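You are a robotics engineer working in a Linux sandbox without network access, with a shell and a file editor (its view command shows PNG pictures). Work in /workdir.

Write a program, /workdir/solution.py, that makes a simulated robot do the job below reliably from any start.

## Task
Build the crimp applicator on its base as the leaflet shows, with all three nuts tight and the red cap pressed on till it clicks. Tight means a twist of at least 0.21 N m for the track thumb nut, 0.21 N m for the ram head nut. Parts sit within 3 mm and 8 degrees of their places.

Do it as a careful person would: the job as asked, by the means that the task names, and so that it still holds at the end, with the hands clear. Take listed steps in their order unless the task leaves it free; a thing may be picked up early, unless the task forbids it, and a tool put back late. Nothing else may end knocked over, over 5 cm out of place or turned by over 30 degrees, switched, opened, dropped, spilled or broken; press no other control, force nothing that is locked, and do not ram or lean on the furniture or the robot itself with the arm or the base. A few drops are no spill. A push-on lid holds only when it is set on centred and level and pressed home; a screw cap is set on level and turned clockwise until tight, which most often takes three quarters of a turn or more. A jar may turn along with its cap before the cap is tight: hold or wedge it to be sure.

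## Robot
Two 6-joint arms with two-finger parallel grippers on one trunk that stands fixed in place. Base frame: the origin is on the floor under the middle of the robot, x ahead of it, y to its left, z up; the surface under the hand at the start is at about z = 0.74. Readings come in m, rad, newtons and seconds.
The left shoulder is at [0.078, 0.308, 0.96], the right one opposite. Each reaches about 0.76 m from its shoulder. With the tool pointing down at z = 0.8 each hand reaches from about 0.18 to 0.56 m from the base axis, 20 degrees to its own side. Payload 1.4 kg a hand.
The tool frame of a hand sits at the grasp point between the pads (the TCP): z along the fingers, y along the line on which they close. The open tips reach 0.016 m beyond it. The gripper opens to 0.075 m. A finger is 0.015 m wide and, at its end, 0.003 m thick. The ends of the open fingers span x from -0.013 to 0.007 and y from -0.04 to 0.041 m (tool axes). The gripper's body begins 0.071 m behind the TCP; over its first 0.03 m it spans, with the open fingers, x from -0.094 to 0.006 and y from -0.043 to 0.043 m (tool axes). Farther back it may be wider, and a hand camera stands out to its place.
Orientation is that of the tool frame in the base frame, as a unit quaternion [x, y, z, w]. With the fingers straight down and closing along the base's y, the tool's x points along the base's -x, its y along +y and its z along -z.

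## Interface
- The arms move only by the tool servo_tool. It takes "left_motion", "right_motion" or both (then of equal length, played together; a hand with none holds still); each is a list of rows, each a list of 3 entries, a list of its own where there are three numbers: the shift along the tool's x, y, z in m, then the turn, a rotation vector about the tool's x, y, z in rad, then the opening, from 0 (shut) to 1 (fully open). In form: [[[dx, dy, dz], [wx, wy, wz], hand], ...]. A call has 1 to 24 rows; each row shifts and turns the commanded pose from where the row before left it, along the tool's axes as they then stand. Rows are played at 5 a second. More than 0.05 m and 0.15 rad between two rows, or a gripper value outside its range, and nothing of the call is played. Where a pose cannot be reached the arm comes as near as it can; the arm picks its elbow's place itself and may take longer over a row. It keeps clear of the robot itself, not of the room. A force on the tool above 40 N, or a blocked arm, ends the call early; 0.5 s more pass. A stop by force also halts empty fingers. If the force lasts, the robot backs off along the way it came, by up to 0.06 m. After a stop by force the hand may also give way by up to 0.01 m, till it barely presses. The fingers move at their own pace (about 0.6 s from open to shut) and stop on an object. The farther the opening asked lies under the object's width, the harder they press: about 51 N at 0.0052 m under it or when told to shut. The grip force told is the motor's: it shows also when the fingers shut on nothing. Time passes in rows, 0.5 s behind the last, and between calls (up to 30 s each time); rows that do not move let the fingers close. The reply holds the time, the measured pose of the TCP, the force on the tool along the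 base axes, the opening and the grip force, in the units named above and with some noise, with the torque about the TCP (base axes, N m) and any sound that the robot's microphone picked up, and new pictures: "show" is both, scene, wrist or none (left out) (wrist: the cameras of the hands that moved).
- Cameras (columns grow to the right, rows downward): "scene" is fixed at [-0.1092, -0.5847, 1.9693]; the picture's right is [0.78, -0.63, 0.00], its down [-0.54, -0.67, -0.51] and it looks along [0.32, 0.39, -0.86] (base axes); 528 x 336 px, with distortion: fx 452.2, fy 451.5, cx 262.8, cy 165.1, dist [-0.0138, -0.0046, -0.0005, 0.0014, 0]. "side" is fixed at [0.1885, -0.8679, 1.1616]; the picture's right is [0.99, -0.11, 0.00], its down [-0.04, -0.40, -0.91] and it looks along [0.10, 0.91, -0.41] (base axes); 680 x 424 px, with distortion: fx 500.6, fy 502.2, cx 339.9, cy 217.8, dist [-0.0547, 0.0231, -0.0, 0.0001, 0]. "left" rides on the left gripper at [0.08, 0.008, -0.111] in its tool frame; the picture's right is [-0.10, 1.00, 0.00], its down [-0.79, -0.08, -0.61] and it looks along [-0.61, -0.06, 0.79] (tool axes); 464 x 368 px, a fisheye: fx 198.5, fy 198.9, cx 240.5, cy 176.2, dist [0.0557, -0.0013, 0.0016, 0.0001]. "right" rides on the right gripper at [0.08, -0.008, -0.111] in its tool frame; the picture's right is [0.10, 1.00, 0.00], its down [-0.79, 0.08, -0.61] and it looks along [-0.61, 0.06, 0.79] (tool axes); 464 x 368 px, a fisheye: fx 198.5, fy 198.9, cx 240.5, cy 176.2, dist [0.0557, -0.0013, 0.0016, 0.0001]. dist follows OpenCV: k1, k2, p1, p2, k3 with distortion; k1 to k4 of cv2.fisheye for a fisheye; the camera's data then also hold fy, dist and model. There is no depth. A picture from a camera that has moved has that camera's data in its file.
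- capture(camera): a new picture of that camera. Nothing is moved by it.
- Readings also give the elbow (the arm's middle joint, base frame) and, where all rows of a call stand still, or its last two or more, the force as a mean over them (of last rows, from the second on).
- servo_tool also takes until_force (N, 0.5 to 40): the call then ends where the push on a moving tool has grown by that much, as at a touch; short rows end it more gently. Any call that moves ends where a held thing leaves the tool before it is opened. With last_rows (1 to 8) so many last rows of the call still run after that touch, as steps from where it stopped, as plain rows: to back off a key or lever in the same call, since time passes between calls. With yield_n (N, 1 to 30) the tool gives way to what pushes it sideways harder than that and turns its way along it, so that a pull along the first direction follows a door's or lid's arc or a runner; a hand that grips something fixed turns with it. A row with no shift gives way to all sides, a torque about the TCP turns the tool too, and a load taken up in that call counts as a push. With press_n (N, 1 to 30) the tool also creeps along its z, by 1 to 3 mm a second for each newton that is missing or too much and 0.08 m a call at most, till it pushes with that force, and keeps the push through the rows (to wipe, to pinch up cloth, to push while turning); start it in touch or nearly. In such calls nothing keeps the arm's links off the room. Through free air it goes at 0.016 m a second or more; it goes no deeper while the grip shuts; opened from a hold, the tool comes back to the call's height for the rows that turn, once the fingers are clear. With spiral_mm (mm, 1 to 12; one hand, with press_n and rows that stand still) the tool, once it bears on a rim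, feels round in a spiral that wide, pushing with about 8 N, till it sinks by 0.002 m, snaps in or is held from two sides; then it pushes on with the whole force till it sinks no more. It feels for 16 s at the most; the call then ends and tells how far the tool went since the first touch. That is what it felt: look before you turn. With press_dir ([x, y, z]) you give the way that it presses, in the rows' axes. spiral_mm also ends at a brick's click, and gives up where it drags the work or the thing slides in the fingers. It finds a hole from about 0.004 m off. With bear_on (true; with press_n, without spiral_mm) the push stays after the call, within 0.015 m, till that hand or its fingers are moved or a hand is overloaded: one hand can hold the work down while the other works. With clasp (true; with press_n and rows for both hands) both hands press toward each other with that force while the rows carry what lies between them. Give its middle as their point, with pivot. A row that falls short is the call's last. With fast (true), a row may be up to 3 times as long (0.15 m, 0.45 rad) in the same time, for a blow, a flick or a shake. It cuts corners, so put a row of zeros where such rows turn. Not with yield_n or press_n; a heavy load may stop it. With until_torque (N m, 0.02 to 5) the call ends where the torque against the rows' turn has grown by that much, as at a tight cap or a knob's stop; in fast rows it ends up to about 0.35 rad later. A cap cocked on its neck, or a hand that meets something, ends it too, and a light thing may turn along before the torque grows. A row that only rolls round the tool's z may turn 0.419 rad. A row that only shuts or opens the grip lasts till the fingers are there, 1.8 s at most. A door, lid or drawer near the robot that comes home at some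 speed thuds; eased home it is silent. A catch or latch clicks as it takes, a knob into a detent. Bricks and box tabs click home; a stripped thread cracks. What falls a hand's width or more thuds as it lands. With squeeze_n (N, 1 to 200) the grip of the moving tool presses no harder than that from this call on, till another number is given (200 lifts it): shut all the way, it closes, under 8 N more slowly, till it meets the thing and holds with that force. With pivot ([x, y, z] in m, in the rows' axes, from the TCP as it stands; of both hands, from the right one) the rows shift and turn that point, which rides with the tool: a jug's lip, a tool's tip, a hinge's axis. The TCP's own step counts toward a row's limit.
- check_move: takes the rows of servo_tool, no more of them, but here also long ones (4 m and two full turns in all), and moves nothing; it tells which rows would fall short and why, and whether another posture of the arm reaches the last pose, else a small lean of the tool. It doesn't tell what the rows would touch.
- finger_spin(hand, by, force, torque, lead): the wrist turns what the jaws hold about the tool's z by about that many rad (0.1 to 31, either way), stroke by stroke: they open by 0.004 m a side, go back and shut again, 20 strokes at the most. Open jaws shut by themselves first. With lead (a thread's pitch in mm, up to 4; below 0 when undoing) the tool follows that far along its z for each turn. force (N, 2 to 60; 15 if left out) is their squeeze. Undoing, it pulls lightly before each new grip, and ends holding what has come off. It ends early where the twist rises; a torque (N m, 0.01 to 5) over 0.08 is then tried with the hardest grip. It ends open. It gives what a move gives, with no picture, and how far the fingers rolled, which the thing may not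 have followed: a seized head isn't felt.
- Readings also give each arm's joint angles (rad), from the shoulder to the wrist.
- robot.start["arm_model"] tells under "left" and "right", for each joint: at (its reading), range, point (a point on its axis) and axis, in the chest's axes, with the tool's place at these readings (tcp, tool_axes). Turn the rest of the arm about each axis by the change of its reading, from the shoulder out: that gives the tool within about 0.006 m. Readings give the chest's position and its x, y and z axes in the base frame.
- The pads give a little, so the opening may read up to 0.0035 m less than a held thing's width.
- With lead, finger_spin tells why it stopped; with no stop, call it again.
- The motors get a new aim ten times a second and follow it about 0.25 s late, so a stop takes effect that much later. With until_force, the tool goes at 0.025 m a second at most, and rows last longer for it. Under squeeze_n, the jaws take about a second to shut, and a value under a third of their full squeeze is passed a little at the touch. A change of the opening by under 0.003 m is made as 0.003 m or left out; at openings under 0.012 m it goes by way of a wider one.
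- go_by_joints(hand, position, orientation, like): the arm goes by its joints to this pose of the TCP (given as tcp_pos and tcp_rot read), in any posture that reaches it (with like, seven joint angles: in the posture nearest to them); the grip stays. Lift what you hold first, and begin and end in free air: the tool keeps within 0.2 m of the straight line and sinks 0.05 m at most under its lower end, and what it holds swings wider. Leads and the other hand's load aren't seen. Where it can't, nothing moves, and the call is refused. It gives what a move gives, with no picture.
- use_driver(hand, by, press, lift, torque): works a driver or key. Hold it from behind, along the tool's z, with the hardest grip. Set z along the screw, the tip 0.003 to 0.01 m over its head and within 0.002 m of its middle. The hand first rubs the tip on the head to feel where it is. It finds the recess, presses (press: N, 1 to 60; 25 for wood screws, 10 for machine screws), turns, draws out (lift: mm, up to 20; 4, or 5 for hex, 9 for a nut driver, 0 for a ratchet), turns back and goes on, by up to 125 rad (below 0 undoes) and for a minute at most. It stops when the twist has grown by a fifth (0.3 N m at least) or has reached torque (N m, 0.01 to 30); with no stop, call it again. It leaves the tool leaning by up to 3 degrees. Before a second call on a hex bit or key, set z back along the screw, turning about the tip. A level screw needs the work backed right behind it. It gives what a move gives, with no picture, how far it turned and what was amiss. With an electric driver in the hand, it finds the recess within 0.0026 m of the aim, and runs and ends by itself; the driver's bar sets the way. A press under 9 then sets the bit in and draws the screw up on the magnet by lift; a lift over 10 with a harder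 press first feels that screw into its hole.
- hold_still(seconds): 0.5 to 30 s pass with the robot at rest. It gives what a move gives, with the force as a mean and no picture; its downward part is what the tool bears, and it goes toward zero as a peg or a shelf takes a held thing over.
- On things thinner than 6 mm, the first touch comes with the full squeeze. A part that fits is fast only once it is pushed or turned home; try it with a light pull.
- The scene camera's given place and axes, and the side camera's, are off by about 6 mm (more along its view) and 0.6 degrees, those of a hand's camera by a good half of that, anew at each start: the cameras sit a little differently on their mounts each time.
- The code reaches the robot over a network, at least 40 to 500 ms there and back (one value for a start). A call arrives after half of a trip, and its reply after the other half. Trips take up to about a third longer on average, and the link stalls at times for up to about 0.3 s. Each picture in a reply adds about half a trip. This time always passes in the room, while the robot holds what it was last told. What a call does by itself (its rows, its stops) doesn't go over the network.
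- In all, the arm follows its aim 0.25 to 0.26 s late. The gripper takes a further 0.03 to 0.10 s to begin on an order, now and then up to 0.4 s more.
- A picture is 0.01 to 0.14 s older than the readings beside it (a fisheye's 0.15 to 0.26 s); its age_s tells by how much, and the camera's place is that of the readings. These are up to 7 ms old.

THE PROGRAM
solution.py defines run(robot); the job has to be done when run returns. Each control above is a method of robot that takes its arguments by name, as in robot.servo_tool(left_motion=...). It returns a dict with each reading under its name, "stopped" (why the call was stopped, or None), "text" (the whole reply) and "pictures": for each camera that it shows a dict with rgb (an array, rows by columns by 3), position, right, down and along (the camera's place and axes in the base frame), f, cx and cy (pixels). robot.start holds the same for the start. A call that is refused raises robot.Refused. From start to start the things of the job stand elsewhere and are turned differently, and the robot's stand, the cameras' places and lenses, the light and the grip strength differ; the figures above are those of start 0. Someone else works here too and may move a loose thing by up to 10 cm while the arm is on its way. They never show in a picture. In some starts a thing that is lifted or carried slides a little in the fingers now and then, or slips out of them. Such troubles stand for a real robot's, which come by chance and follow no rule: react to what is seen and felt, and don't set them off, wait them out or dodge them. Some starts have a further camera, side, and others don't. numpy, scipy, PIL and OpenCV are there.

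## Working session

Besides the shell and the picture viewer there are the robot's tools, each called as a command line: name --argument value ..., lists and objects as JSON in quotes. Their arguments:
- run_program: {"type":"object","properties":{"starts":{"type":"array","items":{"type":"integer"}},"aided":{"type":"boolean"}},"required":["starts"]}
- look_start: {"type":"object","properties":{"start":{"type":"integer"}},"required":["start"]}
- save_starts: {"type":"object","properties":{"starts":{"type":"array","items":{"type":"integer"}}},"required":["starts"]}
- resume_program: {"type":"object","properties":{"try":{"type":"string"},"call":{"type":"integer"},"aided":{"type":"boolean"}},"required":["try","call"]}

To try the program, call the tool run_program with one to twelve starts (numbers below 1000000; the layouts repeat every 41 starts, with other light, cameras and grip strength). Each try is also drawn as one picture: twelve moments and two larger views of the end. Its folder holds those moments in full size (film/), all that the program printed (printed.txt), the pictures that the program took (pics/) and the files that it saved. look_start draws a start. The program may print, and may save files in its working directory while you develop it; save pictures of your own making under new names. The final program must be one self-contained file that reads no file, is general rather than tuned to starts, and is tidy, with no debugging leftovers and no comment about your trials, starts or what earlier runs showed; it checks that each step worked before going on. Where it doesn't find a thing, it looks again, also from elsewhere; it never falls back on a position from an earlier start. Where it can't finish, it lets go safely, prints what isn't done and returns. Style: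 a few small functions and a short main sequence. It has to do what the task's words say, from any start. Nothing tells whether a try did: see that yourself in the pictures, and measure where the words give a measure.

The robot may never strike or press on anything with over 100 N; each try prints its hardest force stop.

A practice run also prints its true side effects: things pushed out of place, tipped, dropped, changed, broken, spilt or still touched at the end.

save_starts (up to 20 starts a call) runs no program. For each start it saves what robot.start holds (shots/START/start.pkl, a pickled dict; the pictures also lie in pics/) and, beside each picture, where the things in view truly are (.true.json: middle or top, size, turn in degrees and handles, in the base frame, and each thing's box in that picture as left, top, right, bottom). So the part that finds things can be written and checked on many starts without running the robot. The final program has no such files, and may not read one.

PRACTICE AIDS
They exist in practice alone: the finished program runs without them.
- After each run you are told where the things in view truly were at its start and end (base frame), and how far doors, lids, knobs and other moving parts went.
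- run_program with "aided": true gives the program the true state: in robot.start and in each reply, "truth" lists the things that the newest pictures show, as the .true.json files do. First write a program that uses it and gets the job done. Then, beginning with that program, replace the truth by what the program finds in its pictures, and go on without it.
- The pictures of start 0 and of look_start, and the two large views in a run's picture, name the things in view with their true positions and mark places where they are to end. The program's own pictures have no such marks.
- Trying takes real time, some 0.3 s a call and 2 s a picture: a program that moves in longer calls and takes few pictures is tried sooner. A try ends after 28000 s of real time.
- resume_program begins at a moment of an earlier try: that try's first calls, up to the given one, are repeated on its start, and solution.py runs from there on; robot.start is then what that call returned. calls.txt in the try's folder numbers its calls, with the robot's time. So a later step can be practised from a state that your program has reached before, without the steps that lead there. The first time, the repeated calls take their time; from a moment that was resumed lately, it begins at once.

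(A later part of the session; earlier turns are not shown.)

```bash
cd /workdir && cat src/p_job.py src/z_run.py && cat src/b_models.py
```

```text
# ---------------------------------------------------------------- the job

ATTEMPTS = 14


def fetch(bench, step, attempt):
    """Takes the step's part, setting it down and taking it anew as needed. Returns the arm and the part's spin."""
    for handled in range(6):
        parts = sorted((part for part in bench.loose if part.kind is step.kind and part.merit), key=lambda part: -part.merit)
        if not parts:
            raise Surprise(f"the {step.kind.name} is not to be seen")
        part = next((part for part in parts if part.is_perched), parts[attempt // 2 % len(parts)])
        examine(bench, part, attempt + handled)
        off_seat = np.abs(gap(part.at @ part.kind.alike, bench.base @ step.seat) / spread(2.5, 8)).max(-1).min()
        if off_seat < 1 and attempt < 6 and step.kind not in (CAP, *NUTS):
            bench.loose.remove(part)
            bench.seated.append(step)
            raise Trouble(f"the {step.kind.name} has dropped into its seat")
        if make_way(bench, part):
            continue
        move = plan(bench, part, step, whim=min(attempt // 2, 3))
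        take(bench, part, move, attempt)
        if move.stopover is None:
            return move.arm, move.spin
        set_down(bench, move.arm, move.stopover)
    raise Trouble(f"the {step.kind.name} does not come to lie as it should")


def notice_drops(bench):
    """Counts a part that has left the fingers as loose again, and notes where it came down if that was on the applicator."""
    for arm in bench.arms:
        if arm.load and arm.width < 2 * MM:
            part, arm.load, bench.stale = arm.load, None, True
            fall = raised(arm.hand @ part.in_hand, -np.arange(0, 0.4, 2 * MM))
            landings = fall[clearance(part.shape, fall, bench.applicator()) < MM]
            part.fell = landings[0] if len(landings) else None
            part.at, part.merit = (on_table(arm.hand), 0) if part.fell is None else (part.fell, 0.3)
            part.level, part.rivals = False, ()
            bench.loose.append(part)


def put_in(bench, step, attempt):
    """Brings the step's part into its place from wherever it is. Returns the arm, and whether it felt the seat."""
    arm = next((arm for arm in bench.arms if arm.load), None)
    if arm:
        arm.load.tries += 1
        if bench.stale:
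            bench.find_base(arm)
            fit_held(arm, arm.look(), [], swing=5)
        for spins in step.leanings[:, None] @ step.kind.alike:
            best = handiest(bench, arm, raised(bench.base @ step.seat, 2 * MM) @ spins, LEAVING_SLACK, step.descent)
            if best is not None and arm.load.tries < (8 if step.kind.is_tall else 4):
                return arm, Mounting(bench, arm, step, spins[best]).run()
        set_aside(bench, arm)
    if bench.stale:
        bench.find_base(bench.arms[0])
        survey(bench)
    arm, spin = fetch(bench, step, attempt)
    return arm, Mounting(bench, arm, step, spin).run()


def carry_out(bench, step):
    """Does one line of the leaflet, and tries again after whatever goes wrong."""
    for arm in bench.arms:
        arm.setbacks = []
    for attempt in range(ATTEMPTS):
        note("STEP", STEPS.index(step), step.kind.name, "attempt", attempt)
        try:
            if step not in bench.seated:
                arm, felt_home = put_in(bench, step, attempt)
            else:
                arm, felt_home = bench.arms[step.place[1] < 0], False
                bench.find_base(arm)
                if step.kind in NUTS:
                    check_seat(bench, arm, step, True, PITCH * max(THREAD_TURNS - bench.turns, 0))
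            if step.kind in NUTS:
                arm, felt_home = Screwing(bench, step, attempt).run(), True
            return check_seat(bench, arm, step, felt_home)
        except MISHAPS as trouble:
            note("TROUBLE", trouble, "" if isinstance(trouble, Trouble) else __import__("traceback").format_exc())
            print(f"{step.kind.name}: {trouble}")
            bench.stale |= isinstance(trouble, Surprise) or attempt % 3 == 2
            for arm in bench.arms:
                arm.setbacks.append(arm.errand)
            notice_drops(bench)
    raise Trouble(f"gave up on the {step.kind.name}")


def leave(bench):
    """Puts down what a hand still holds and takes both hands clear."""
    for arm in 3 * bench.arms:
        with contextlib.suppress(*MISHAPS):
            if arm.load:
                set_aside(bench, arm)
        with contextlib.suppress(*MISHAPS):
            park(arm, bench.obstacles(arm))


def run(robot):
    arms, bench, to_do = [Arm(robot, "left"), Arm(robot, "right")], None, list(STEPS)
    try:
        bench = Bench(arms, calibrate(arms))
        while to_do:
            carry_out(bench, to_do[0])
            to_do.pop(0)
        print("The applicator is built: the cap has clicked and the three nuts are tight.")
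    except Trouble as trouble:
        print(f"Stopped, as {trouble}. Not done: {', '.join(step.kind.name for step in to_do)}.")
    if bench:
        leave(bench)


# ---------------------------------------------------------------- the things of the job (mm)

STUDS = ((-15, 80), (-15, 20))
PIVOT, STOP_PIN, TOWER = (36, 70), (36, 14), (32, -50)
PLATE_TOP, STUD_TOP, PIVOT_TOP, TOWER_TOP, BLOCK_TOP, CHANNEL_TOP = 17.8, 70, 50, 76, 30, 44
RAM_TOP, RAM_STUD_TOP = 102, 134


def base_shape():
    base = Shape().box((-60, 60), (-105, 105), (0, PLATE_TOP))
    base.box((10, 56), (-76, -24), (PLATE_TOP, TOWER_TOP)).slot(*TOWER, 20.8, 20.8, TOWER_TOP)
    base.box((-37, 10), (-68, -32), (PLATE_TOP, BLOCK_TOP))
    for x in (-3, -25):
        base.slot(x, -50, 9.1, 19, BLOCK_TOP)
    for side in (-1, 1):
        outer, inner, floor = (-50 + side * y for y in (42, 30.2, 36.6))
        for xs, y in (((-54.85, -41.15), outer), ((-54.85, -50.6), inner), ((-45.4, -41.15), inner)):
            base.box(xs, (y, floor), (PLATE_TOP, CHANNEL_TOP), edges=False)
        rim = [(-54.85, outer), (-54.85, inner), (-50.6, inner), (-50.6, floor),
               (-45.4, floor), (-45.4, inner), (-41.15, inner), (-41.15, outer)]
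        for z in (PLATE_TOP, CHANNEL_TOP):
            base.line(*[(x, y, z) for x, y in rim + rim[:1]])
        for x, y in rim[:2] + rim[6:]:
            base.line((x, y, PLATE_TOP), (x, y, CHANNEL_TOP))
    for stud in STUDS:
        base.rod(*stud, 3.9, (PLATE_TOP, STUD_TOP - 0.8))
    base.rod(*PIVOT, 2.8, (PLATE_TOP, PIVOT_TOP))
    return base.rod(*STOP_PIN, 7, (PLATE_TOP, 30)).rod(*STOP_PIN, 2.4, (30, 44))


BASE = base_shape()
TABLE = Shape().box((-2000, 2000), (-2000, 2000), (-50, 0), edges=False)
LEAFLET = Shape().solid([(x, y, z) for y in (-250, 270) for x, z in ((170, 0), (350, 270), (350, 0))], edges=False)
TRUNK = Shape().box((-80, 172), (-440, 440), (700, 870)).rod(60, 300, 62, (870, 1020)).rod(60, -300, 62, (870, 1020))
# The room that loose parts may take up, and the room of what stands beside the work.
CLUTTER = Shape().box((-300, 170), (-520, 520), (0, 112), edges=False)
NEIGHBOURS = Shape().box((-300, 400), (-900, -520), (0, 70), edges=False)
BOARD_TOP = 8
# The boards have their origins in their middles; these are their usual places beside the base.
LEFT_BOARD, LEFT_PLACE = Shape().box((-135, 135), (-130, 130), (0, BOARD_TOP)), shift(-0.05, 0.28)
RIGHT_BOARD, RIGHT_PLACE = Shape().box((-135, 135), (-132.5, 132.5), (0, BOARD_TOP)), shift(-0.05, -0.2825)


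def with_holders(shape):
    return (shape.box((55, 101), (64.5, 110.5), (8, 44), "blue").box((80, 104), (-107.5, 32.5), (8, 42), "blue")
            .box((8, 32), (-101.5, 26.5), (8, 18), "blue").box((-48, -28), (-106.5, -18.5), (8, 24), "blue"))


HOLDERS, RACK = with_holders(Shape()), with_holders(Shape().box(*RIGHT_BOARD.bounds.T / MM))

ROUND, HALVES = turn("z", np.arange(24) * 15 * DEG), turn("z", [0, np.pi])
UPRIGHT, OVER, ON_SIDE, ON_FACE = np.eye(4), turn("y", np.pi), turn("x", np.pi / 2), turn("y", np.pi / 2)


@dataclass(eq=False)
class Kind:
    """A sort of part: z is up when it sits in its place, and 0 at its underside."""
    name: str
    shape: Shape
    alike: np.ndarray  # the poses in which it looks and works as it does unturned
    rests: tuple       # the ways in which it lies still on a table
    pinches: tuple     # where fingers take it: point, closing axis, width, cost
    lift: float = 30   # how far it is raised to be clear of a holder
    weight: float = 0  # in N, where it is enough to bend the arm
    slop: int = 2      # by how many steps of tilt it may lean when let go of, and still settle as meant
    odd: tuple = ()    # further ways in which it may be found, but is never set down

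    @property
    def is_round(self):
        return len(self.alike) >= len(ROUND)

    @property
    def size(self):
        return norm(np.ptp(self.shape.bounds, axis=0))

    @property
    def is_tall(self):
        return self.shape.bounds[1, 2] > 50 * MM

    @property
    def ways(self):
        return *self.rests, *self.odd

    def stands(self, way):
        """Whether this one of its ways has a tall part on its narrow end."""
        return self.is_tall and self.ways[way] is UPRIGHT

    def centre(self, poses):
        return poses[..., :3, :] @ np.r_[self.shape.bounds.mean(0), 1]

    def lowest(self, poses):
        return carry(poses, self.shape.vertices)[..., 2].min(-1)

    def resting(self, spots, turns):
        """The part's poses when it is turned so and lies with its middle over the spots."""
        middle = self.centre(turns)
        return pose(spots) @ shift(-middle[..., 0], -middle[..., 1], -self.lowest(turns)) @ turns

    def squared(self, at):
        """The same pose of a round part, with its y axis level."""
        return at @ turn("z", np.arctan2(-at[2, 1], -at[2, 0])) if self.is_round else at


def either_way_up(alike, height):
    return products(alike, [UPRIGHT, shift(z=height * MM) @ OVER])


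def ring(name, radius, height, colour):
    shape = Shape().rod(0, 0, radius, (0.5, height - 0.5), colour, 4.2)
    return Kind(name, shape, either_way_up(ROUND, height), (UPRIGHT, ON_FACE), [((0, 0, height / 2), "y", 2 * radius, 0)])


def dial(name, radius, colour):
    shape = Shape().rod(0, 0, radius, (0.9, 9.2), colour, 4.1)
    return Kind(name, shape, ROUND, (UPRIGHT,), [((0, 0, 5), "y", 2 * radius, 0)], odd=(ON_FACE,))


def nut(name, colour, capped):
    rim = 15.3 if capped else 14.7
    shape = Shape().rod(0, 0, 8.6, (0.4, 6.3), colour).rod(0, 0, 14, (6.3, rim), colour).circle(0, 0, 4.2, 0.4)
    if capped:
        cap = [(r * np.cos(a), r * np.sin(a), z) for a in np.arange(12) * np.pi / 6 for r, z in ((14, rim), (12, 18.8))]
        shape.solid(cap, colour, False).circle(0, 0, 12, 18.8)
    else:
        shape.circle(0, 0, 4.2, rim)
    return Kind(name, shape, ROUND, (UPRIGHT, OVER, ON_FACE), [((0, 0, 10.5), "y", 27.5, 0)], odd=(turn("y", 47.5 * DEG),))


def bar(name, xs, ys, height, colour, holes, alike, weight=0.0):
    shape = Shape().box(xs, ys, (0.15, height - 0.15), colour)
    for (y, radius), z in itertools.product(holes, (0.15, height - 0.15)):
        shape.circle(0, y, radius, z)
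    pinches = [((sum(xs) / 2, sum(ys) / 2 + y, height / 2), "x", xs[1] - xs[0], abs(y) / 30) for y in (0, -12, 12)]
    return Kind(name, shape, alike, (UPRIGHT,), pinches, weight=weight)


def anvil(name, colour):
    profile = ((-9, 0.9), (9, 0.9), (-9, 20.7), (9, 20.7), (-1.6, 25.8), (1.6, 25.8))
    shape = Shape().solid([(x, y, z) for x in (-4, 4) for y, z in profile], colour)
    pinches = [((0, 0, 19), "x", 8, 0), ((0, 0, 17), "y", 18, 0.3)]
    return Kind(name, shape, HALVES, (UPRIGHT, ON_FACE, ON_SIDE), pinches, slop=1)


def crimper(name, colour):
    shape = Shape().box((-4.9, 4.9), (-12.9, 12.9), (44.2, 57.8), colour).box((-3.1, 3.1), (-8, 8), (0.5, 44.2), colour)
    pinches = [((0, 0, 51), "x", 10, 0), ((0, 0, 51), "y", 26, 0)]
    return Kind(name, shape, HALVES, (ON_FACE,), pinches, lift=52, weight=0.5, odd=(UPRIGHT,))


def ram():
    shape = Shape().box((-10, 10), (-10, 10), (1.5, 58), "silver").box((-66, 12), (-13.9, 13.9), (58.2, 67.8), "silver")
    shape.rod(0, 0, 3.7, (67.8, 99), "silver")
    for x, z in itertools.product((-35, -57), (58.2, 67.8)):
        shape.slot(x, 0, 7, 17, z)
    pinches = [((-12, 0, 63), "y", 28, 0), ((-28, 0, 63), "y", 28, 0.5), ((0, 0, 80), "x", 7.5, 3), ((0, 0, 36), "x", 20, 1)]
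    rests = (*turn("x", [86 * DEG, -86 * DEG]), turn("y", -45.3 * DEG))
    return Kind("ram", shape, UPRIGHT[None], rests, pinches, lift=55, weight=3.4, slop=0)


def guard():
    shape = Shape().box((-2.5, 2.5), (-35.9, 35.9), (58.2, 69.9), "gold").box((-2.1, 2.1), (-35.8, 35.8), (0, 58.2))
    pinches = [((0, y, 63), "x", 5, abs(y) / 30) for y in (0, -12, 12)] + [((-1.6, 0, 52), "y", 71.8, 6)]
    return Kind("guard", shape, HALVES, (ON_FACE,), pinches, lift=35, odd=(UPRIGHT,))


BUSH, WASHER = ring("pivot bush", 12.3, 12, "gold"), ring("drag washer", 10.9, 8, "orange")
SPACER = ring("track spacer", 9.9, 16, "silver")
WIRE_ANVIL, INSULATION_ANVIL = anvil("wire anvil", "gold"), anvil("insulation anvil", "silver")
WIRE_CRIMPER, INSULATION_CRIMPER = crimper("wire crimper", "gold"), crimper("insulation crimper", "silver")
WIRE_DIAL, INSULATION_DIAL = dial("wire dial", 20.85, "black"), dial("insulation dial", 16.4, "orange")
THUMB_NUT, HEAD_NUT = nut("thumb nut", "black", False), nut("head nut", "silver", True)
LEVER = bar("feed lever", (-10, 10), (-38.2, 40.2), 10, "orange", ((28.2, 4.4), (-28.2, 3.36)), either_way_up(UPRIGHT, 10))
TRACK = bar("feed track", (-20, 22), (-72, 50.3), 10, "silver", ((30, 4.3), (-30, 4.3)), UPRIGHT[None], 1.0)
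GUIDE = bar("strip guide", (-12, 12), (-46, 46), 8, "black", ((30, 4.4), (-30, 4.4)), either_way_up(HALVES, 8))
CAP = Kind("red cap", Shape().rod(0, 0, 8.9, (0.3, 12.8), "red").circle(0, 0, 3.9, 0.3), ROUND, (UPRIGHT, ON_FACE),
           [((0, 0, 7), "y", 18, 0)], odd=(OVER,))
RAM, GUARD = ram(), guard()
NUTS = (THUMB_NUT, HEAD_NUT)
LEFT_KINDS = (BUSH, LEVER, SPACER, CAP, TRACK, GUIDE, WASHER, THUMB_NUT)
# Where parts stand in their holders on the right board.
HOMES = {kind: shift(*np.array(place) * MM) for kind, place in (
    (RAM, (78, 87.5, 9.8)), (GUARD, (-37.5, -63, 10)),
    (WIRE_CRIMPER, (92, -2.5, 9.9)), (INSULATION_CRIMPER, (92, -72.5, 9.9)),
    (WIRE_ANVIL, (20, -2.5, 10)), (INSULATION_ANVIL, (20, -72.5, 10)))}


HOVER = 14


@dataclass(eq=False)
class Step:
    """A line of the leaflet: the part, its place on the base, and its underside's height on meeting pin or slot."""
    kind: Kind
    place: tuple
    entry: float
    span: float = 0      # how far from its middle it meets them
    leans: tuple = (0,)  # the angles at which it goes on, for a hand that can't hold it level there

    @property
    def seat(self):
        return shift(*np.array(self.place) * MM)

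    @property
    def leanings(self):
        return turn("y", -np.array(self.leans) * DEG)

    @property
    def descent(self):
        return (self.entry + HOVER - self.place[2]) * MM


def on_studs(kind, height):
    return [Step(kind, (*stud, height), STUD_TOP) for stud in STUDS]


STEPS = [Step(BUSH, (*PIVOT, 18), PIVOT_TOP),
         Step(WIRE_ANVIL, (-3, -50, 20), BLOCK_TOP, 9), Step(INSULATION_ANVIL, (-25, -50, 20), BLOCK_TOP, 9),
         Step(LEVER, (36, 42, 30), PIVOT_TOP, 28, (0, 6, 10, 13, 16, 19)), *on_studs(SPACER, 18),
         Step(CAP, (*PIVOT, 40), PIVOT_TOP), Step(TRACK, (-15, 50, 34), STUD_TOP, 30),
         Step(GUIDE, (-15, 50, 42), STUD_TOP, 30), *on_studs(WASHER, 50), *on_studs(THUMB_NUT, 58),
         Step(RAM, (*TOWER, 34), TOWER_TOP, 10),
         Step(WIRE_CRIMPER, (-3, -50, 58), RAM_TOP, 8), Step(INSULATION_CRIMPER, (-25, -50, 58), RAM_TOP, 8),
         Step(WIRE_DIAL, (*TOWER, 102), RAM_STUD_TOP), Step(INSULATION_DIAL, (*TOWER, 112), RAM_STUD_TOP),
         Step(GUARD, (-48, -50, 18), CHANNEL_TOP, 36), Step(HEAD_NUT, (*TOWER, 122), RAM_STUD_TOP)]
RAM_STEP = next(step for step in STEPS if step.kind is RAM)
```

```bash
cd /workdir && cat src/h_finding.py src/g_bench.py
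```

```text
# ---------------------------------------------------------------- finding the boards and the loose parts

SURVEY_ERROR = spread(1.2, 0.4)
CELL = np.array([1.6, 1.6, 3.0]) * MM
# Colours beside the boards', as logarithms of red to green, blue to green and green; and how far they stray.
SHADES = np.array([(1, -1, 0), (0, -1, 1), (0, 1, 0)], np.float32).T
TABLE_SHADE = np.array([-0.09, 0.07, -0.24])
COLOURS = {"gold": ((0.19, -0.8, -0.1), (0.1, 0.35, 0.8)), "orange": ((0.44, -0.48, -0.4), (0.15, 0.2, 0.7)),
           "red": ((0.95, 0.05, -0.9), (0.35, 0.18, 0.7)), "black": ((0.02, 0, -1.1), (0.07, 0.07, 0.42)),
           "silver": ((-0.013, 0.04, 0), (0.03, 0.022, 0.55))}


def find_board(views, board, usual, others):
    low, high = usual[:2, 3] - 0.27, usual[:2, 3] + 0.27
    fits = [fit(board, guess, views, spread((8, 8, 0.1), (0.05, 0.05, 3)), others, WIDE, view_error=SURVEY_ERROR)
            for guess in patches(views, board, (1, 0, 0), low, high)[:3]]
    return max(fits, key=lambda found: found.support)


def floor_heights(bench, points):
    """How high over the table the boards, the base's plate or the applicator's broad tops are under these points."""
    heights = np.zeros(points.shape[:-1])
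    for shape, at in bench.floor()[1:] + bench.applicator():
        local = carry(inverse(at), points)[..., :2]
        broad = [corners for corners in shape.corners if np.ptp(corners, axis=0)[:2].min() > 15 * MM]
        for low, high in ((corners.min(0), corners.max(0)) for corners in broad):
            top = at[2, 3] + high[2] - TABLE_Z
            over = ((local > low[:2]) & (local < high[:2])).all(-1) & ((points[..., 2] > TABLE_Z + top) | (top < 19 * MM))
            heights = np.maximum(heights, over * top)
    return heights


class Evidence:
    """A view with, for each pixel, how far it sees and how like each of the colours it is."""

    def __init__(self, bench, view, screens):
        self.view, self.depths = view, view.depths(screens)
        shades = np.log(cv2.GaussianBlur(view.image, (0, 0), 0.7) + 3) @ SHADES
        shades -= self.colour_cast(bench, shades)
        likenesses = [np.exp(-0.5 * norm((shades - mean) / stray) ** 3) for mean, stray in COLOURS.values()]
        self.colours = np.rint(255 * np.dstack(likenesses)).astype(np.uint8)

    def colour_cast(self, bench, shades):
        spots = carry(bench.first_base, np.mgrid[-0.21:0.15:0.008, -0.44:0.44:0.008, 0:1].reshape(3, -1).T)
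        heights = floor_heights(bench, spots)
        pixels, weights = self.weigh((spots + heights[:, None] * UP)[None])
        seen = (weights[0] > 0.2 * weights.max()) & (heights < 10 * MM)
        return np.median(sample(shades, pixels)[0][seen] - (heights[seen, None] == 0) * TABLE_SHADE, 0) if seen.any() else 0

    def weigh(self, points):
        pixels, distances = self.view.project(points), norm(points - self.view.eye)
        return pixels, (sample(self.depths, pixels) > distances) * np.minimum(0.3 / distances, 1.3) ** 3


class Volume:
    """What the views agree on at each point of a box over the table: colours and level edges."""

    def __init__(self, bench, evidence, low, high, top=0.0):
        self.low, size = low, np.ceil((high - low) / CELL).astype(int)
        self.spots = low + np.moveaxis(np.indices((*size[:2], 1)), 0, -1)[:, :, 0] * CELL
        self.floor = TABLE_Z + floor_heights(bench, self.spots + top * UP)
        self.edges, colours = np.zeros(size, np.complex64), np.zeros((len(COLOURS), *size), np.uint8)
        for layer in range(size[2]):
            self.edges[..., layer], colours[..., layer] = self.layer(evidence, self.spots + layer * CELL * UP)
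        self.colours = dict(zip(COLOURS, colours))

    def layer(self, evidence, points):
        edges, weights = np.zeros(points.shape[:2], np.complex64), np.full(points.shape[:2], 0.5, np.float32)
        colours = np.zeros((*points.shape[:2], len(COLOURS)), np.float32)
        for each in evidence:
            ends = np.maximum((each.view.eye - self.low + [[-0.3], [0.3]]) / CELL, 0).astype(int)
            window = slice(*ends[:, 0]), slice(*ends[:, 1])
            if points[window].size:
                pixels, weight = each.weigh(points[window])
                weight, flat = cv2.erode(weight.astype(np.float32), np.ones((3, 3))), sample(each.view.image, pixels)
                slopes = (cv2.Sobel(flat, -1, 0, 1) + 1j * cv2.Sobel(flat, -1, 1, 0)) / 8
                strength = norm(slopes) + 1e-3
                edges[window] -= weight * (slopes ** 2).sum(-1) / (strength * (strength + 12))
                colours[window] += weight[..., None] * sample(each.colours, pixels)
                weights[window] += weight
        edges /= weights
        return edges - gaussian_filter(edges, 3), np.rint(np.moveaxis(colours, -1, 0) / weights)

    def read(self, values, points):
        index = 0
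        for axis, (size, low, cell) in enumerate(zip(values.shape, self.low.tolist(), CELL.tolist())):
            index = index * size + np.clip(((points[..., axis] - low) / cell + 0.5).astype(np.int32), 0, size - 1)
        return values.take(index)

    def merits(self, look, poses):
        """How well each pose explains the pictures: the colour inside the part but not round it, and its edges."""
        merits = []
        for some in np.array_split(poses.astype(np.float32), 1 + len(poses) // 1000):
            ways = (some[:, 0, :3] - 1j * some[:, 1, :3]) @ look.tangents.T
            edges = (self.read(self.edges, carry(some, look.edges)) * ways ** 2).real.mean(1)
            merits.append(self.read(self.colours[look.colour], carry(some, look.points)) @ look.signs / 255 + 1.5 * edges)
        return np.concatenate(merits)

    def dropped(self, look, poses):
        """The poses, lowered or raised till the part touches what is under it."""
        feet = carry(poses, look.feet)
        return raised(poses, (self.read(self.floor, feet) - feet[..., 2]).max(1))


@dataclass
class Look:
    """How a part shows from above, as points in its own frame."""
    colour: str
    points: np.ndarray  # just inside and just outside it
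    signs: np.ndarray
    edges: np.ndarray
    tangents: np.ndarray
    feet: np.ndarray


@lru_cache(None)
def look_of(kind, way):
    """The look of a part that lies in one of its ways, or, with None, of what stands out of its holder."""
    shape, rng = kind.shape, np.random.default_rng(0)
    up = (UPRIGHT if way is None else kind.ways[way])[2, :3]
    bottom, sky = (shape.vertices @ up).min(), shape.bounds.mean(0) + up
    standing = way is None or kind.stands(way)
    low, high = (0.45 * shape.bounds[1, 2], 1) if standing else (bottom + 2 * MM, bottom + 45 * MM)
    points = rng.uniform(shape.bounds[0] - 5 * MM, shape.bounds[1] + 5 * MM, (20000, 3))
    points = points[(points @ up > low) & (points @ up < high)]
    coloured = itertools.compress(shape.planes, shape.colours)
    depths = np.min([(points @ planes[:, :3].T + planes[:, 3]).max(1) for planes in coloured], 0)
    inside = points[(depths < -0.7 * MM) & (depths > -3 * MM)][:70]
    outside = points[(depths > 2 * MM) & (depths < 4.5 * MM) & ~hidden(sky, points, shape.planes)][:80]
    edges, tangents = shape.outline(sky)
    shown = ~hidden(sky, edges, shape.planes) & (np.abs(tangents @ up) < 0.7) & (edges @ up > low) & (edges @ up < high)
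    shown = rng.permutation(np.flatnonzero(shown))[:70]
    feet = shape.probes[np.argsort(shape.probes @ up)[:len(shape.probes) // 2]]
    signs = np.r_[np.full(len(inside), 1 / len(inside)), np.full(len(outside), -1 / len(outside))]
    arrays = np.vstack([inside, outside]), signs, edges[shown], tangents[shown], feet[::1 + len(feet) // 60]
    return Look(shape.colours[0], *[array.astype(np.float32) for array in arrays])


def rough_poses(volume, kind, way, allowed, count):
    """The best level poses of a part that lies so, well apart from each other."""
    look, lying = look_of(kind, way), kind.resting(np.zeros(3), kind.ways[way])
    stride, low, high = (1, 0.037, 0.08) if kind.stands(way) else (1 + int(kind.size / 0.035), -0.003, 0.033)
    heights = volume.low[2] + CELL[2] * np.arange(volume.edges.shape[2]) - volume.floor[..., None]
    inside = carry(lying, look.points[look.signs > 0])
    heart = inside[norm(inside - inside.mean(0)).argmin()] * [1, 1, 0]
    coloured = allowed & ((volume.colours[look.colour] > 90) & (heights > low) & (heights < high)).any(2)
    spots = volume.spots[::stride, ::stride][coloured[::stride, ::stride]]
    merits, poses = [], []
    for yaw in [0] if kind.is_round and abs(lying[2, 2]) > 0.9 else np.arange(0, 360, 22.5 / stride ** 0.8) * DEG:
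        level = pose(spots) @ turn("z", yaw) @ pose(-heart) @ lying
        level = raised(level, volume.read(volume.floor, kind.centre(level)) - TABLE_Z)
        worths = volume.merits(look, level)
        best = np.argsort(-worths)[:800]
        poses.append(level[best])
        merits.append(worths[best])
    poses, chosen = np.vstack(poses)[np.argsort(-np.concatenate(merits))], []
    marks = kind.centre(poses) if kind.size < 0.07 else carry(poses, kind.shape.bounds).reshape(-1, 6) / 2
    while len(poses) and len(chosen) < count:
        chosen.append(poses[0])
        apart = norm(marks - marks[0]) > 12 * MM
        poses, marks = poses[apart], marks[apart]
    return chosen


def polished(volume, kind, way, at):
    """The merit of the best pose round about, in which the part may also lean, and that pose."""
    look, rng, middle = look_of(kind, way), np.random.default_rng(0), pose(kind.shape.bounds.mean(0))
    across, brood, rounds, shrink = (3.5, 30, 8, 0.8) if kind is RAM else (2.5, 12, 5, 0.7)
    doubt = spread((across, across, 0), np.array([1, 1, 0.7]) * min(18, 1.0 / kind.size))
    steps = rng.normal(size=(42 * brood, 6)) * doubt
    for number in range(rounds):
        steps[30::3, 3:5] = 0
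        leaning = nudged(nudged(at @ middle, steps * [1, 1, 1, 0, 0, 1]), steps * [0, 0, 0, 1, 1, 0])
        poses = volume.dropped(look, leaning @ inverse(middle))
        merits = volume.merits(look, poses)
        best = np.argsort(15 * kind.centre(poses)[:, 2] - merits)[:25]
        steps = np.tile(steps[best], (brood, 1))
        steps[25:] += rng.normal(size=steps[25:].shape) * doubt * 0.5 * shrink ** number
    return merits[best[0]], poses[best[0]]


def candidates(bench, evidence, volume, kind, allowed, count):
    """Merits and poses in which the views may show a part of this kind."""
    found = [polished(volume, kind, way, at) for way in range(len(kind.ways))
             for at in rough_poses(volume, kind, way, allowed, count * (1 + (kind is RAM)))]
    home = bench.boards[1] @ HOMES[kind] if kind in HOMES else None
    if home is not None and volume.read(allowed, kind.centre(home)):
        corners = carry(home, kind.shape.vertices)
        tall = Volume(bench, evidence, corners.min(0) - 15 * MM, corners.max(0) + 15 * MM)
        about = nudged(home, np.random.default_rng(0).normal(size=(200, 6)) * spread((1.5, 1.5, 0.5), 0.5))
        found.append((tall.merits(look_of(kind, None), about).max() + 0.15, home))
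    return found


def hypotheses(bench, views, parts, radius, count, top=0.0):
    """Merits, kinds and poses for the parts, within the radius of where they were thought to be, on tops so high at most."""
    screens = bench.applicator() + [(HOLDERS, bench.boards[1])] + bench.lying(parts)
    evidence = [Evidence(bench, view, screens) for view in views]
    centres, margin = np.array([part.centre for part in parts]), radius + max(part.kind.size for part in parts) / 2 + 8 * MM
    height = 0.084 if any(part.kind.stands(-1) for part in parts) else 0.054
    table = bench.first_base[:3, 3] + [(-0.29, -0.64, 0), (0.2, 0.62, height + top)]
    volume = Volume(bench, evidence, *np.clip([centres.min(0) - margin - UP, centres.max(0) + margin + UP], *table), top)
    local, found = carry(inverse(bench.first_base), volume.spots), []
    for kind in dict.fromkeys(part.kind for part in parts):
        ways = np.min([norm((volume.spots - part.centre)[..., :2]) for part in parts if part.kind is kind], 0)
        allowed = (ways < radius + kind.size / 8) & (local[..., 0] > -0.258) & (local[..., 0] < 0.165) & (local[..., 1] > -0.53)
        for merit, at in candidates(bench, evidence, volume, kind, allowed, count):
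            others = [thing for thing in screens if thing[0] is not HOLDERS or not bench.at_home(kind, at)]
            if merit > 0.25 and not any(clash((kind.shape, at), thing, bool(top) or thing[0] is BASE) for thing in others):
                found.append((merit, kind, at))
    return sorted(found, key=lambda each: -each[0])


def clash(first, second, may_stack=False):
    """Whether much of one thing would be inside the other, or just over or under it."""
    lifts = (0,) if may_stack else (-7, 0, 7)
    for (shape, at), (other, other_at) in ((first, second), (second, first)):
        points = carry(at, shape.filling)
        depths = [other.distances(carry(inverse(other_at), points + lift * MM * UP)) for lift in lifts]
        if np.mean(np.min(depths, 0) < -0.5 * MM) > 0.25:
            return True
    return False


def locate(bench, views, parts, radius):
    """Gives the parts the places that together explain the views best, and their merits; 0 where there is none."""
    found = hypotheses(bench, views, parts, radius, 5) if parts else []
    for part in parts:
        part.merit = 0
    if not found:
        return
    _, kinds, poses = zip(*found)
    rows = [[each is kind for each in kinds] for kind in set(kinds)]
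    limits = [sum(part.kind is kind for part in parts) for kind in set(kinds)]
    for i, j in itertools.combinations(range(len(found)), 2):
        near = norm(kinds[i].centre(poses[i]) - kinds[j].centre(poses[j])) < (kinds[i].size + kinds[j].size) / 2
        if near and clash((kinds[i].shape, poses[i]), (kinds[j].shape, poses[j])):
            rows.append(np.isin(np.arange(len(found)), (i, j)))
            limits.append(1)
    worths = np.array([merit ** 2 * kind.size ** 0.5 * 0.65 ** bench.times_missed(kind, at) for merit, kind, at in found])
    choice = milp(-worths, integrality=np.ones(len(found)), bounds=(0, 1), constraints=(np.array(rows, float), 0, limits))
    for merit, kind, at in itertools.compress(found, choice.x > 0.5):
        unplaced = [part for part in parts if part.kind is kind and not part.merit]
        part = min(unplaced, key=lambda part: norm(part.centre - kind.centre(at)))
        part.at, part.merit = at, merit
        part.rivals = [(worth, there) for worth, other, there in found
                       if other is kind and there is not at and norm(kind.centre(there) - part.centre) < kind.size / 2][:5]


# ---------------------------------------------------------------- what is known of the bench

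PERCH_RADIUS = 0.06


@dataclass(eq=False)
class Part:
    kind: Kind
    at: np.ndarray              # where it lies loose, or lay last
    merit: float = 0.0          # how well the pictures showed it there; 0 while its place is not known
    level: bool = True          # whether it lies in one of its ways, and does not lean on something
    rivals: tuple = ()          # merits and poses of the other ways in which a survey could read it there
    sure: bool = False          # whether the last close look left no doubt about it
    fell: np.ndarray = None     # where it came down on the applicator, if it did
    in_hand: np.ndarray = None  # where it is in the hand that holds it
    as_taken: np.ndarray = None  # where it was taken to be when the fingers shut
    tries: int = 0              # how often it has been tried in its place since then

    @property
    def shape(self):
        return self.kind.shape

    @property
    def centre(self):
        return self.kind.centre(self.at)

    @property
    def is_perched(self):
        """Whether it is thought to be on the applicator, where it fell."""
        return self.fell is not None and norm((self.centre - self.kind.centre(self.fell))[:2]) < PERCH_RADIUS


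class Bench:
    def __init__(self, arms, base):
        self.arms, self.base, self.first_base = arms, base, base
        self.boards = [base @ LEFT_PLACE, base @ RIGHT_PLACE]
        self.loose = [Part(step.kind, self.boards[step.kind not in LEFT_KINDS]) for step in STEPS]
        self.seated, self.misses, self.dice = [], [], np.random.default_rng(0)
        self.stale = True  # whether things have to be looked for afresh
        self.turns = 0.0   # how far the nut that was set on last has been turned

    def floor(self):
        return [(TABLE, shift(z=TABLE_Z)), (LEFT_BOARD, self.boards[0]), (RIGHT_BOARD, self.boards[1])]

    def applicator(self, without=None):
        seated = [(step.kind.shape, self.base @ step.seat) for step in self.seated if step is not without]
        return [(BASE, self.base), *seated]

    def lying(self, without=()):
        """The loose parts whose places are known."""
        return [(part.shape, part.at) for part in self.loose if part.merit and part not in without]

    def things(self, without=None):
        """Everything that stands on the table and the boards."""
        fixed = [(TRUNK, np.eye(4)), (LEAFLET, self.first_base), (NEIGHBOURS, self.first_base), (HOLDERS, self.boards[1])]
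        return fixed + self.applicator(without) + self.lying([without])

    def other(self, arm):
        return self.arms[arm is self.arms[0]]

    def obstacles(self, arm):
        return self.floor() + self.things() + self.other(arm).zones()

    def at_home(self, kind, at):
        return kind in HOMES and norm(kind.centre(at) - kind.centre(self.boards[1] @ HOMES[kind])) < 6 * MM

    def steps_under(self, kind, at, radius=12 * MM):
        """The steps still to do whose pins or slot a part of their kind is on or over in this pose."""
        to_do = [step for step in STEPS if step.kind is kind and step not in self.seated]
        seats = HALVES if kind is TRACK else HALVES[:1]
        ways = {step: kind.centre(at) - kind.centre(self.base @ step.seat @ seats) for step in to_do}
        return [step for step, way in ways.items() if norm(way[:, :2]).min() < radius and way[0, 2] > -2.5 * MM]

    def lift(self, part):
        """How far the part has to be raised to be clear of what it lies in or on."""
        pins = [(step.entry + 4) * MM + TABLE_Z - part.kind.lowest(part.at) for step in self.steps_under(part.kind, part.at)]
        heights = np.arange(24, 70, 2) * MM
        caught = heights[clearance(part.shape, raised(part.at, heights), self.applicator()) < -1.5 * MM] + 7 * MM
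        return max([part.kind.lift * MM if self.at_home(part.kind, part.at) else 30 * MM, *(pins or caught)])

    def times_missed(self, kind, at):
        """How often a close look has not borne out a part of this kind there."""
        return sum(other is kind and norm(centre - kind.centre(at)) < 12 * MM for other, centre in self.misses)

    def call_on(self, arm):
        """Gets the other arm out of this one's way."""
        park(self.other(arm), self.obstacles(self.other(arm)))

    def see_base(self, view):
        """The base's pose as this view has it."""
        others, error = self.applicator()[1:], spread(0.02, 0.01)
        found = fit(BASE, self.base, [view], spread(2, 0.5), others, view_error=error)
        if found.support < 0.35:
            start = view.slid(BASE, self.base, 11, others, (0,))
            slid = fit(BASE, self.base, [view], spread(3, 0.5), others, MEDIUM, start, error)
            again = best_fit(BASE, self.base, [view], np.diag(spread(3, 0.5)), others, 8, error)
            note("  base first", round(found.support, 2), round(slid.support, 2), round(again.support, 2))
            found = max(found, slid, again, key=lambda found: found.support)
        note("  base", round(found.support, 2), found.count, mmdeg(gap(found.at, self.base)))
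        if found.support < 0.24:
            show(view, BASE, found.at)
            raise Surprise("the base is not where it was")
        return found.at

    def find_base(self, arm):
        self.call_on(arm)
        found = on_table(search_base(arm, self.obstacles(arm), self.seated, [self.base])[1].at)
        if np.abs(gap(found, self.base) / spread(3, 1)).max() > 1:
            note("base moved", mmdeg(gap(found, self.base)))
            self.base = found
```

```bash
cd /workdir && cat src/j_looking.py
```

```text
# ---------------------------------------------------------------- taking a closer look

WELL_SEEN = 110  # so many edge points two close views show of the smallest part


@lru_cache(None)
def lookouts(sign):
    """Many poses of the hand over the table, from which to choose where to look from."""
    low, high = (0.2, -0.62, 0.79, -2.6, -1.4, -0.4), (0.64, 0.62, 1.0, 2.6, 0.4, 0.4)
    x, y, z, yaw, pitch, roll = np.random.default_rng(0).uniform(low, high, (200000, 6)).T
    hands = shift(x, y, z) @ turn("z", yaw) @ turn("y", pitch) @ turn("x", roll) @ FINGERS_DOWN
    hands = hands[joint_room(backward(sign, hands)) > 0.1]
    rooms = [clearance(hand_with_camera(75), batch, [(TABLE, shift(z=TABLE_Z)), (TRUNK, np.eye(4))], 0.03)
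             for batch in np.array_split(hands, 40)]
    return hands[np.concatenate(rooms) >= 0.03]


def vantage(arm, bench, target, eyes=(), without=None, size=15 * MM):
    """A posture from which the camera sees the target from near by, and from another side than the given eyes."""
    hands, other = lookouts(arm.sign), bench.other(arm)
    wrists, other_wrist = (poses[..., 1, :] @ inverse(WRIST_TO_TCP)[:, 3] for poses in (hands, other.hand))
    rays = target - hands[:, :3] @ arm.mount[:, 3]
    ahead = np.sum(unit(rays) * (hands[:, :3, :3] @ arm.mount[:3, 2]), 1)
    costs = norm(rays) / 0.03 + 3 * (1 - ahead) + 3 * norm(hands[:, :3, 3] - arm.hand[:3, 3])
    costs += 0.3 * (3 - np.sum(hands[:, :3, :3] * arm.hand[:3, :3], (1, 2))) + 8 * np.maximum(unit(rays)[:, 2] + 0.5, 0)
    costs += arm.wariness(hands) + sum(6 * np.cos(angle_between(rays, target - eye)) ** 2 for eye in eyes)
    order = np.flatnonzero((ahead > 0.6) & (arm.sign * (other_wrist - wrists) > 0.12))
    order = order[np.argsort(costs[order])]
    compass = np.array([(0, 0, 0), (1, 0, 0), (-1, 0, 0), (0, 1, 0), (0, -1, 0)])
    points, frame = target + size * (0.8 * compass + 0.5 * norm(compass)[:, None] * UP), target + (size + 10 * MM) * compass
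    obstacles, screens = bench.obstacles(arm), placed_planes(bench.things(without) + other.body()[:1])
    found = []
    for batch in np.split(order[:6000], range(150, min(len(order), 6000), 150)):
        batch = batch[arm.would_see(hands[batch], frame).all(1)]
        for things in (obstacles[-3:], obstacles[:-3]):
            batch = batch[clearance(hand_with_camera(75), hands[batch], things, 0.028) >= 0.028]
        found += [(costs[i] + 10 * hidden(target - rays[i], points, screens).mean(), i) for i in batch]
        if len(found) > 60 or (found and len(batch) and min(found)[0] <= costs[batch[-1]]):
            break
    for _, i in sorted(found):
        if arm.leeway(hands[i]) > 0.02:
            return arm.joints_for(hands[i])
    raise Trouble(f"the {arm.side} camera can't get a view")


def look_at(arm, bench, target, eyes=(), without=None, size=15 * MM):
    arm.travel(vantage(arm, bench, target, eyes, without, size), bench.obstacles(arm), OPENING)
    return arm.look()


def survey_postures(arm, bench, count, views):
    """Postures high over this arm's half of the table, from which the camera best sees what the views have not."""
    xs, ys = np.meshgrid(np.arange(-0.24, 0.16, 0.022), np.arange(-0.03, 0.5 if views else 0.46, 0.022))
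    points = carry(bench.first_base, np.c_[xs.ravel(), -arm.sign * ys.ravel(), np.full(xs.size, 0.012)])
    screens = placed_planes([thing for thing in bench.things()[3:] if np.ptp(thing[0].bounds, axis=0)[2] > 0.03])
    hands = lookouts(arm.sign)
    cameras = hands @ arm.mount
    keep = (cameras[:, 2, 2] < -0.7) & (cameras[:, 2, 3] < TABLE_Z + 0.27) & (arm.sign * hands[:, 1, 3] < 0.03)
    keep[keep] = carry(hands[keep], hand_with_camera(75).vertices)[..., 2].min(1) > TABLE_Z + 0.135
    hands = bench.dice.permutation(hands[keep])[:400]
    hands = hands[clearance(hand_with_camera(75), hands, bench.obstacles(arm), 0.02) >= 0.02]
    hands = hands[arm.leeway(hands) > 0.03]
    hands = np.concatenate([[view.at @ inverse(arm.mount) for view in views], hands]) if views else hands
    eyes = (hands @ arm.mount)[:, :3, 3]
    shown = np.array([arm.would_see(hand[None], points)[0] & ~hidden(eye, points, screens, -4 * MM)
                      for hand, eye in zip(hands, eyes)])
    worth = shown * np.minimum((0.2 / norm(points - eyes[:, None])) ** 3, 0.5)
    unseen, chosen = np.ones(len(points)), []
    for number in range(len(views) + count):
        chosen.append(number if number < len(views) else (worth @ unseen ** 2).argmax())
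        unseen *= 1 - worth[chosen[-1]]
        worth = worth * np.minimum(norm(eyes - eyes[chosen[-1]]) / 0.1, 1)[:, None] if number >= len(views) else worth
    return shortest_tour(arm.joints, list(arm.joints_for(hands[chosen[len(views):]])))


def look_round(bench, arm, count, views):
    """Adds pictures of this arm's half of the table to the views."""
    bench.call_on(arm)
    for number, joints in enumerate(survey_postures(arm, bench, count, views)):
        arm.travel(joints, bench.obstacles(arm) + [(CLUTTER, bench.first_base)] * (number > 0), OPENING)
        views.append(arm.look())


def survey(bench):
    """Finds the boards and all loose parts afresh, and looks again for those that are not clearly seen."""
    sides = [], []
    for side, board in enumerate((LEFT_BOARD, RACK)):
        look_round(bench, bench.arms[side], 7, sides[side])
        found = find_board(sides[side], board, bench.boards[side], bench.applicator())
        note("board", found.support, mmdeg(gap(found.at, bench.boards[side])))
        bench.boards[side] = found.at if found.support > 0.15 else bench.boards[side]
    tall = [part for part in bench.loose if part.kind in (GUARD, WIRE_CRIMPER, INSULATION_CRIMPER)]
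    for part in bench.loose:
        part.at, part.merit = bench.boards[1] @ HOMES[part.kind] if part in tall else part.at, 0
    locate(bench, sum(sides, []), tall, 0.02)
    locate(bench, sum(sides, []), [part for part in bench.loose if part.merit < 0.4], 0.34)
    note_parts(bench)
    doubtful = [part for part in bench.loose if part.merit < 0.45 or bench.times_missed(part.kind, part.at)]
    if doubtful:
        for side in (1, 0):
            look_round(bench, bench.arms[side], 4, sides[side])
        locate(bench, sum(sides, []), doubtful, 0.6)
        note_parts(bench, doubtful)
    for part in bench.loose:
        misses = sum(kind is part.kind for kind, _ in bench.misses)
        if part.fell is not None and part.merit < 0.75 and (misses % 2 == 0 or not part.merit):
            part.at, part.merit, part.rivals = part.fell, 0.3, ()
    bench.stale = False


def levelled(bench, kind, at):
    """The nearest pose in which the part lies in one of its ways on the table, a board or the base's plate."""
    ups = products(kind.ways, kind.alike)[:, 2, :3] @ at[:3, :3].T
    up, middle = ups[ups[:, 2].argmax()], pose(kind.centre(at))
    flat = nudged(middle, np.r_[0, 0, 0, unit(np.cross(up, UP)) * angle_between(up, UP)]) @ inverse(middle) @ at
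    return raised(flat, TABLE_Z + floor_heights(bench, kind.centre(flat)[None])[0] - kind.lowest(flat))


def is_sunk(bench, part, at):
    """Whether the part would cut into what is under it or beside it in this pose, other than its own pins or slot."""
    points = carry(at, part.shape.filling)
    things = [] if bench.at_home(part.kind, at) else [(HOLDERS, bench.boards[1])] + bench.applicator()
    cuts = np.mean(points[:, 2] < TABLE_Z + floor_heights(bench, points) - 2.5 * MM) > 0.06
    return (cuts or clearance(part.shape, at[None], things)[0] < -3.5 * MM) and not bench.steps_under(part.kind, at)


def readings(bench, part, views, guess, merit):
    """Fits of the part that start from the guess, level and leaning: their worth, merit, fit and whether it is level."""
    kind, flat = part.kind, levelled(bench, part.kind, guess)
    ledge = TABLE_Z + floor_heights(bench, kind.centre(flat) + 6 * MM * ROUND[:, :3, 0]).max() - kind.lowest(flat)
    starts = [(guess, guess, spread(3, 8), False)]
    for at in [flat, raised(flat, ledge)] if ledge > MM else [flat]:  # it may also jut out over a board's edge
        over = (kind.centre(guess) - kind.centre(at))[2] * (norm(gap(at, guess)[3:]) < 8 * DEG)
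        starts.append((at, raised(at, np.clip(over, -3 * MM, 3 * MM)), spread((3, 3, 0.5), (0.4, 0.4, 8)), True))
    if bench.at_home(kind, guess):
        starts = [(guess, guess, spread((2, 2, 0.5), 1.5), True)]
    for at, start, doubt, level in starts:
        found = fit(kind.shape, at, views, doubt, bench.things(part), WIDE, start, SURVEY_ERROR)
        sunk = is_sunk(bench, part, found.at)
        found.likeness *= not (sunk and part.is_perched)
        likelihood = 0.6 if sunk else 1 if level or part.is_perched else 0.87
        if kind is CAP and found.at[2, 2] < -0.7:  # with its hole up it has all the edges of an upright one, and more
            likelihood *= 1.07
        yield likelihood * found.merit * min(found.count / WELL_SEEN, 1) + 0.4 * merit, merit, found, level


def level_poses(bench, kind, centre):
    """The part's poses when it lies in any of its ways on what is under the centre."""
    spot = np.r_[centre[:2], TABLE_Z + floor_heights(bench, centre[None])[0]]
    turns = [ROUND[:1 if kind.is_round and abs(way[2, 2]) > 0.9 else None] @ way for way in kind.ways]
    return list(kind.resting(spot, np.vstack(turns)))


def caught_poses(bench, part):
    """The part's poses, straight and aslant, on the pins or in the slot over which it is."""
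    kind, lean, poses = part.kind, min(12, 0.8 / part.kind.size) * DEG, []
    slants = [UPRIGHT] + [way @ turn("x", steps * lean) @ way.T for steps in (1, 2, 3, 4) for way in ROUND[::3]]
    turns = products(slants, turn("z", heading(bench.base) + lean * np.array([0] if kind.is_round else [-1, 0, 1])))
    for step in bench.steps_under(kind, part.at, 0.025):
        for height in np.arange(step.place[2], step.entry + 4, 5.6):
            poses += list(kind.resting(np.r_[kind.centre(bench.base @ step.seat)[:2], TABLE_Z + height * MM], turns))
    if kind is RAM:  # it may also have toppled, with its foot still on the tower
        feet = bench.base @ shift(np.array([16, 32]) * MM, TOWER[1] * MM, (TOWER_TOP + 10) * MM)
        poses += list(products(feet, turn("z", np.arange(-30, 31, 6) * DEG), inverse(ON_FACE)))
    return poses


def scanned(bench, part, views, poses):
    """The few among the poses, each shifted round about, whose edges lie best on those of the views."""
    choices, shifts = [], np.mgrid[-9:10, -9:10, -2.8:2.9:1.4].reshape(3, -1).T * MM
    for at in poses:
        scores, centre = np.zeros(len(shifts)), part.kind.centre(at)
        for view in views:
            points, tangents = (each[::1 + len(each) // 70] for each in view.visible(part.shape, at, bench.things(part)))
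            if len(points) > 10:
                steps = view.project(centre + shifts) - view.project(centre)
                scores += view.alignment(carry(at, points), tangents @ at[:3, :3].T, steps) * min(len(points) / 30, 1)
        choices.append((scores.max(), pose(shifts[scores.argmax()]) @ at))
    return [at for _, at in sorted(choices, key=lambda choice: -choice[0])[:5]]


def first_guesses(bench, part, views):
    """Merits and poses from which to start fitting the part."""
    kind, known = part.kind, [(0.8 * merit, at) for merit, at in [(part.merit, part.at), *part.rivals]]
    radius, top = (PERCH_RADIUS, RAM_STUD_TOP * MM) if part.is_perched else (max(20 * MM, kind.size / 3), 0)
    found = [(merit, at) for merit, _, at in hypotheses(bench, views, [part], radius, 2, top)[:5]]
    if part.is_perched:
        for poses in (caught_poses(bench, part), level_poses(bench, kind, part.centre)):
            for at in scanned(bench, part, views, poses):
                near_by = [merit for merit, other in found if norm(kind.centre(other) - kind.centre(at)) < kind.size / 3]
                known.append((max([0.25, *near_by]), at))
    return found + known


def recognise(bench, part, views):
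    """The fit that the close views bear out best among the part's ways to lie, and whether it is level in that one."""
    kind, rng = part.kind, np.random.default_rng(0)
    choices = [each for merit, guess in first_guesses(bench, part, views)
               for each in readings(bench, part, views, guess, merit)]
    for number in range(11):
        _, merit, found, _ = max(choices, key=lambda choice: choice[0])
        if found.likeness < 0.7 and not bench.at_home(kind, found.at):
            middle, step = pose(kind.centre(found.at)), rng.normal(size=6) * spread(2, min(12, 0.8 / kind.size))
            guesses = [nudged(middle, step) @ inverse(middle) @ found.at]
            for guess in guesses if number else scanned(bench, part, views, level_poses(bench, kind, middle[:3, 3])):
                choices += readings(bench, part, views, guess, merit)
    _, merit, found, _ = max(choices, key=lambda choice: choice[0])
    for middle in (pose(kind.shape.bounds.mean(0)), np.eye(4)):  # end for end, with the same outline or the same holes
        choices += readings(bench, part, views, found.at @ middle @ HALVES[1] @ inverse(middle), merit)
    note("  choices", len(choices), [(round(float(c[0]), 2), round(float(c[2].support), 2), round(float(c[2].likeness), 2), "L" if c[3] else "f", int(np.arccos(np.clip(c[2].at[2, 2], -1, 1)) / DEG)) for c in sorted(choices, key=lambda c: -c[0])[:4]])
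    return max(choices, key=lambda choice: choice[0])[2:]


def close_error(kind, across):
    """How far off a close view may be; the smaller the part, the less its size tells of its distance."""
    return spread((across, across, 0.07 / kind.size), across / 3)


def seen_again(bench, part, view):
    """The fit of an examined part in the view of the hand that is about to touch it."""
    doubt = spread((2, 2, 1), (0.3, 0.3, 2)) if part.level else spread((2, 2, 1.2), 2.5)
    steps = swayed(part.at, pose(part.centre), doubt)
    found = best_fit(part.shape, part.at, [view], steps, bench.things(part), 6, close_error(part.kind, 0.3))
    if found.likeness < 0.5:
        wider = best_fit(part.shape, part.at, [view], 1.6 * steps, bench.things(part), 20, close_error(part.kind, 0.3))
        found = wider if wider.merit > 1.15 * found.merit else found
    note("  hover", round(found.support, 2), "like %.2f" % found.likeness, found.count, mmdeg(gap(found.at, part.at)))
    show(view, part.shape, found.at)
    return found


def is_end_for_end(kind, at, view, others):
    """Whether a bar with unlike ends, whose holes are as in this pose, shows the other way round."""
    if kind not in (LEVER, TRACK):
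        return False
    as_thought, turned = (fit(kind.shape, at @ half, [view], spread(1, 1.5), others, view_error=close_error(kind, 0.15))
                          for half in HALVES)
    note("  ends %.2f %.2f" % (as_thought.merit, turned.merit), turned.count)
    return turned.count > 30 and turned.merit > max(as_thought.merit + 0.08, 0.9)


def examine(bench, part, attempt):
    """Looks at the part from near by and from two sides, to learn just how it lies."""
    arm, views = bench.arms[int(part.centre[1] < bench.base[1, 3])], []
    bench.call_on(arm)
    for _ in range(2 + part.is_perched):
        views.append(look_at(arm, bench, part.centre, [view.eye for view in views], part, min(part.kind.size / 2, 0.045)))
    found, level = recognise(bench, part, views)
    moved = min(norm(part.kind.centre(found.at) - part.kind.centre(at)) for _, at in [(0, part.at), *part.rivals])
    note("  examined", part.kind.name, "%.2f" % found.support, "like %.2f" % found.likeness, found.count, "moved %.1f" % (moved / MM), level, truth_note(bench, arm, part.kind, found.at))
    for view in views:
        show(view, part.shape, found.at)
    if found.likeness * min(found.count / WELL_SEEN, 1) < max(0.5 - 0.02 * attempt, 0.4):
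        bench.misses.append((part.kind, part.centre))
        raise Surprise(f"the {part.kind.name} is not where it was")
    part.at = raised(found.at, max(TABLE_Z - part.kind.lowest(found.at), 0))
    part.level, part.sure, part.rivals = level, found.likeness > 0.58, ()
    if moved > 12 * MM and not attempt:
        raise Surprise(f"the {part.kind.name} has moved")
```

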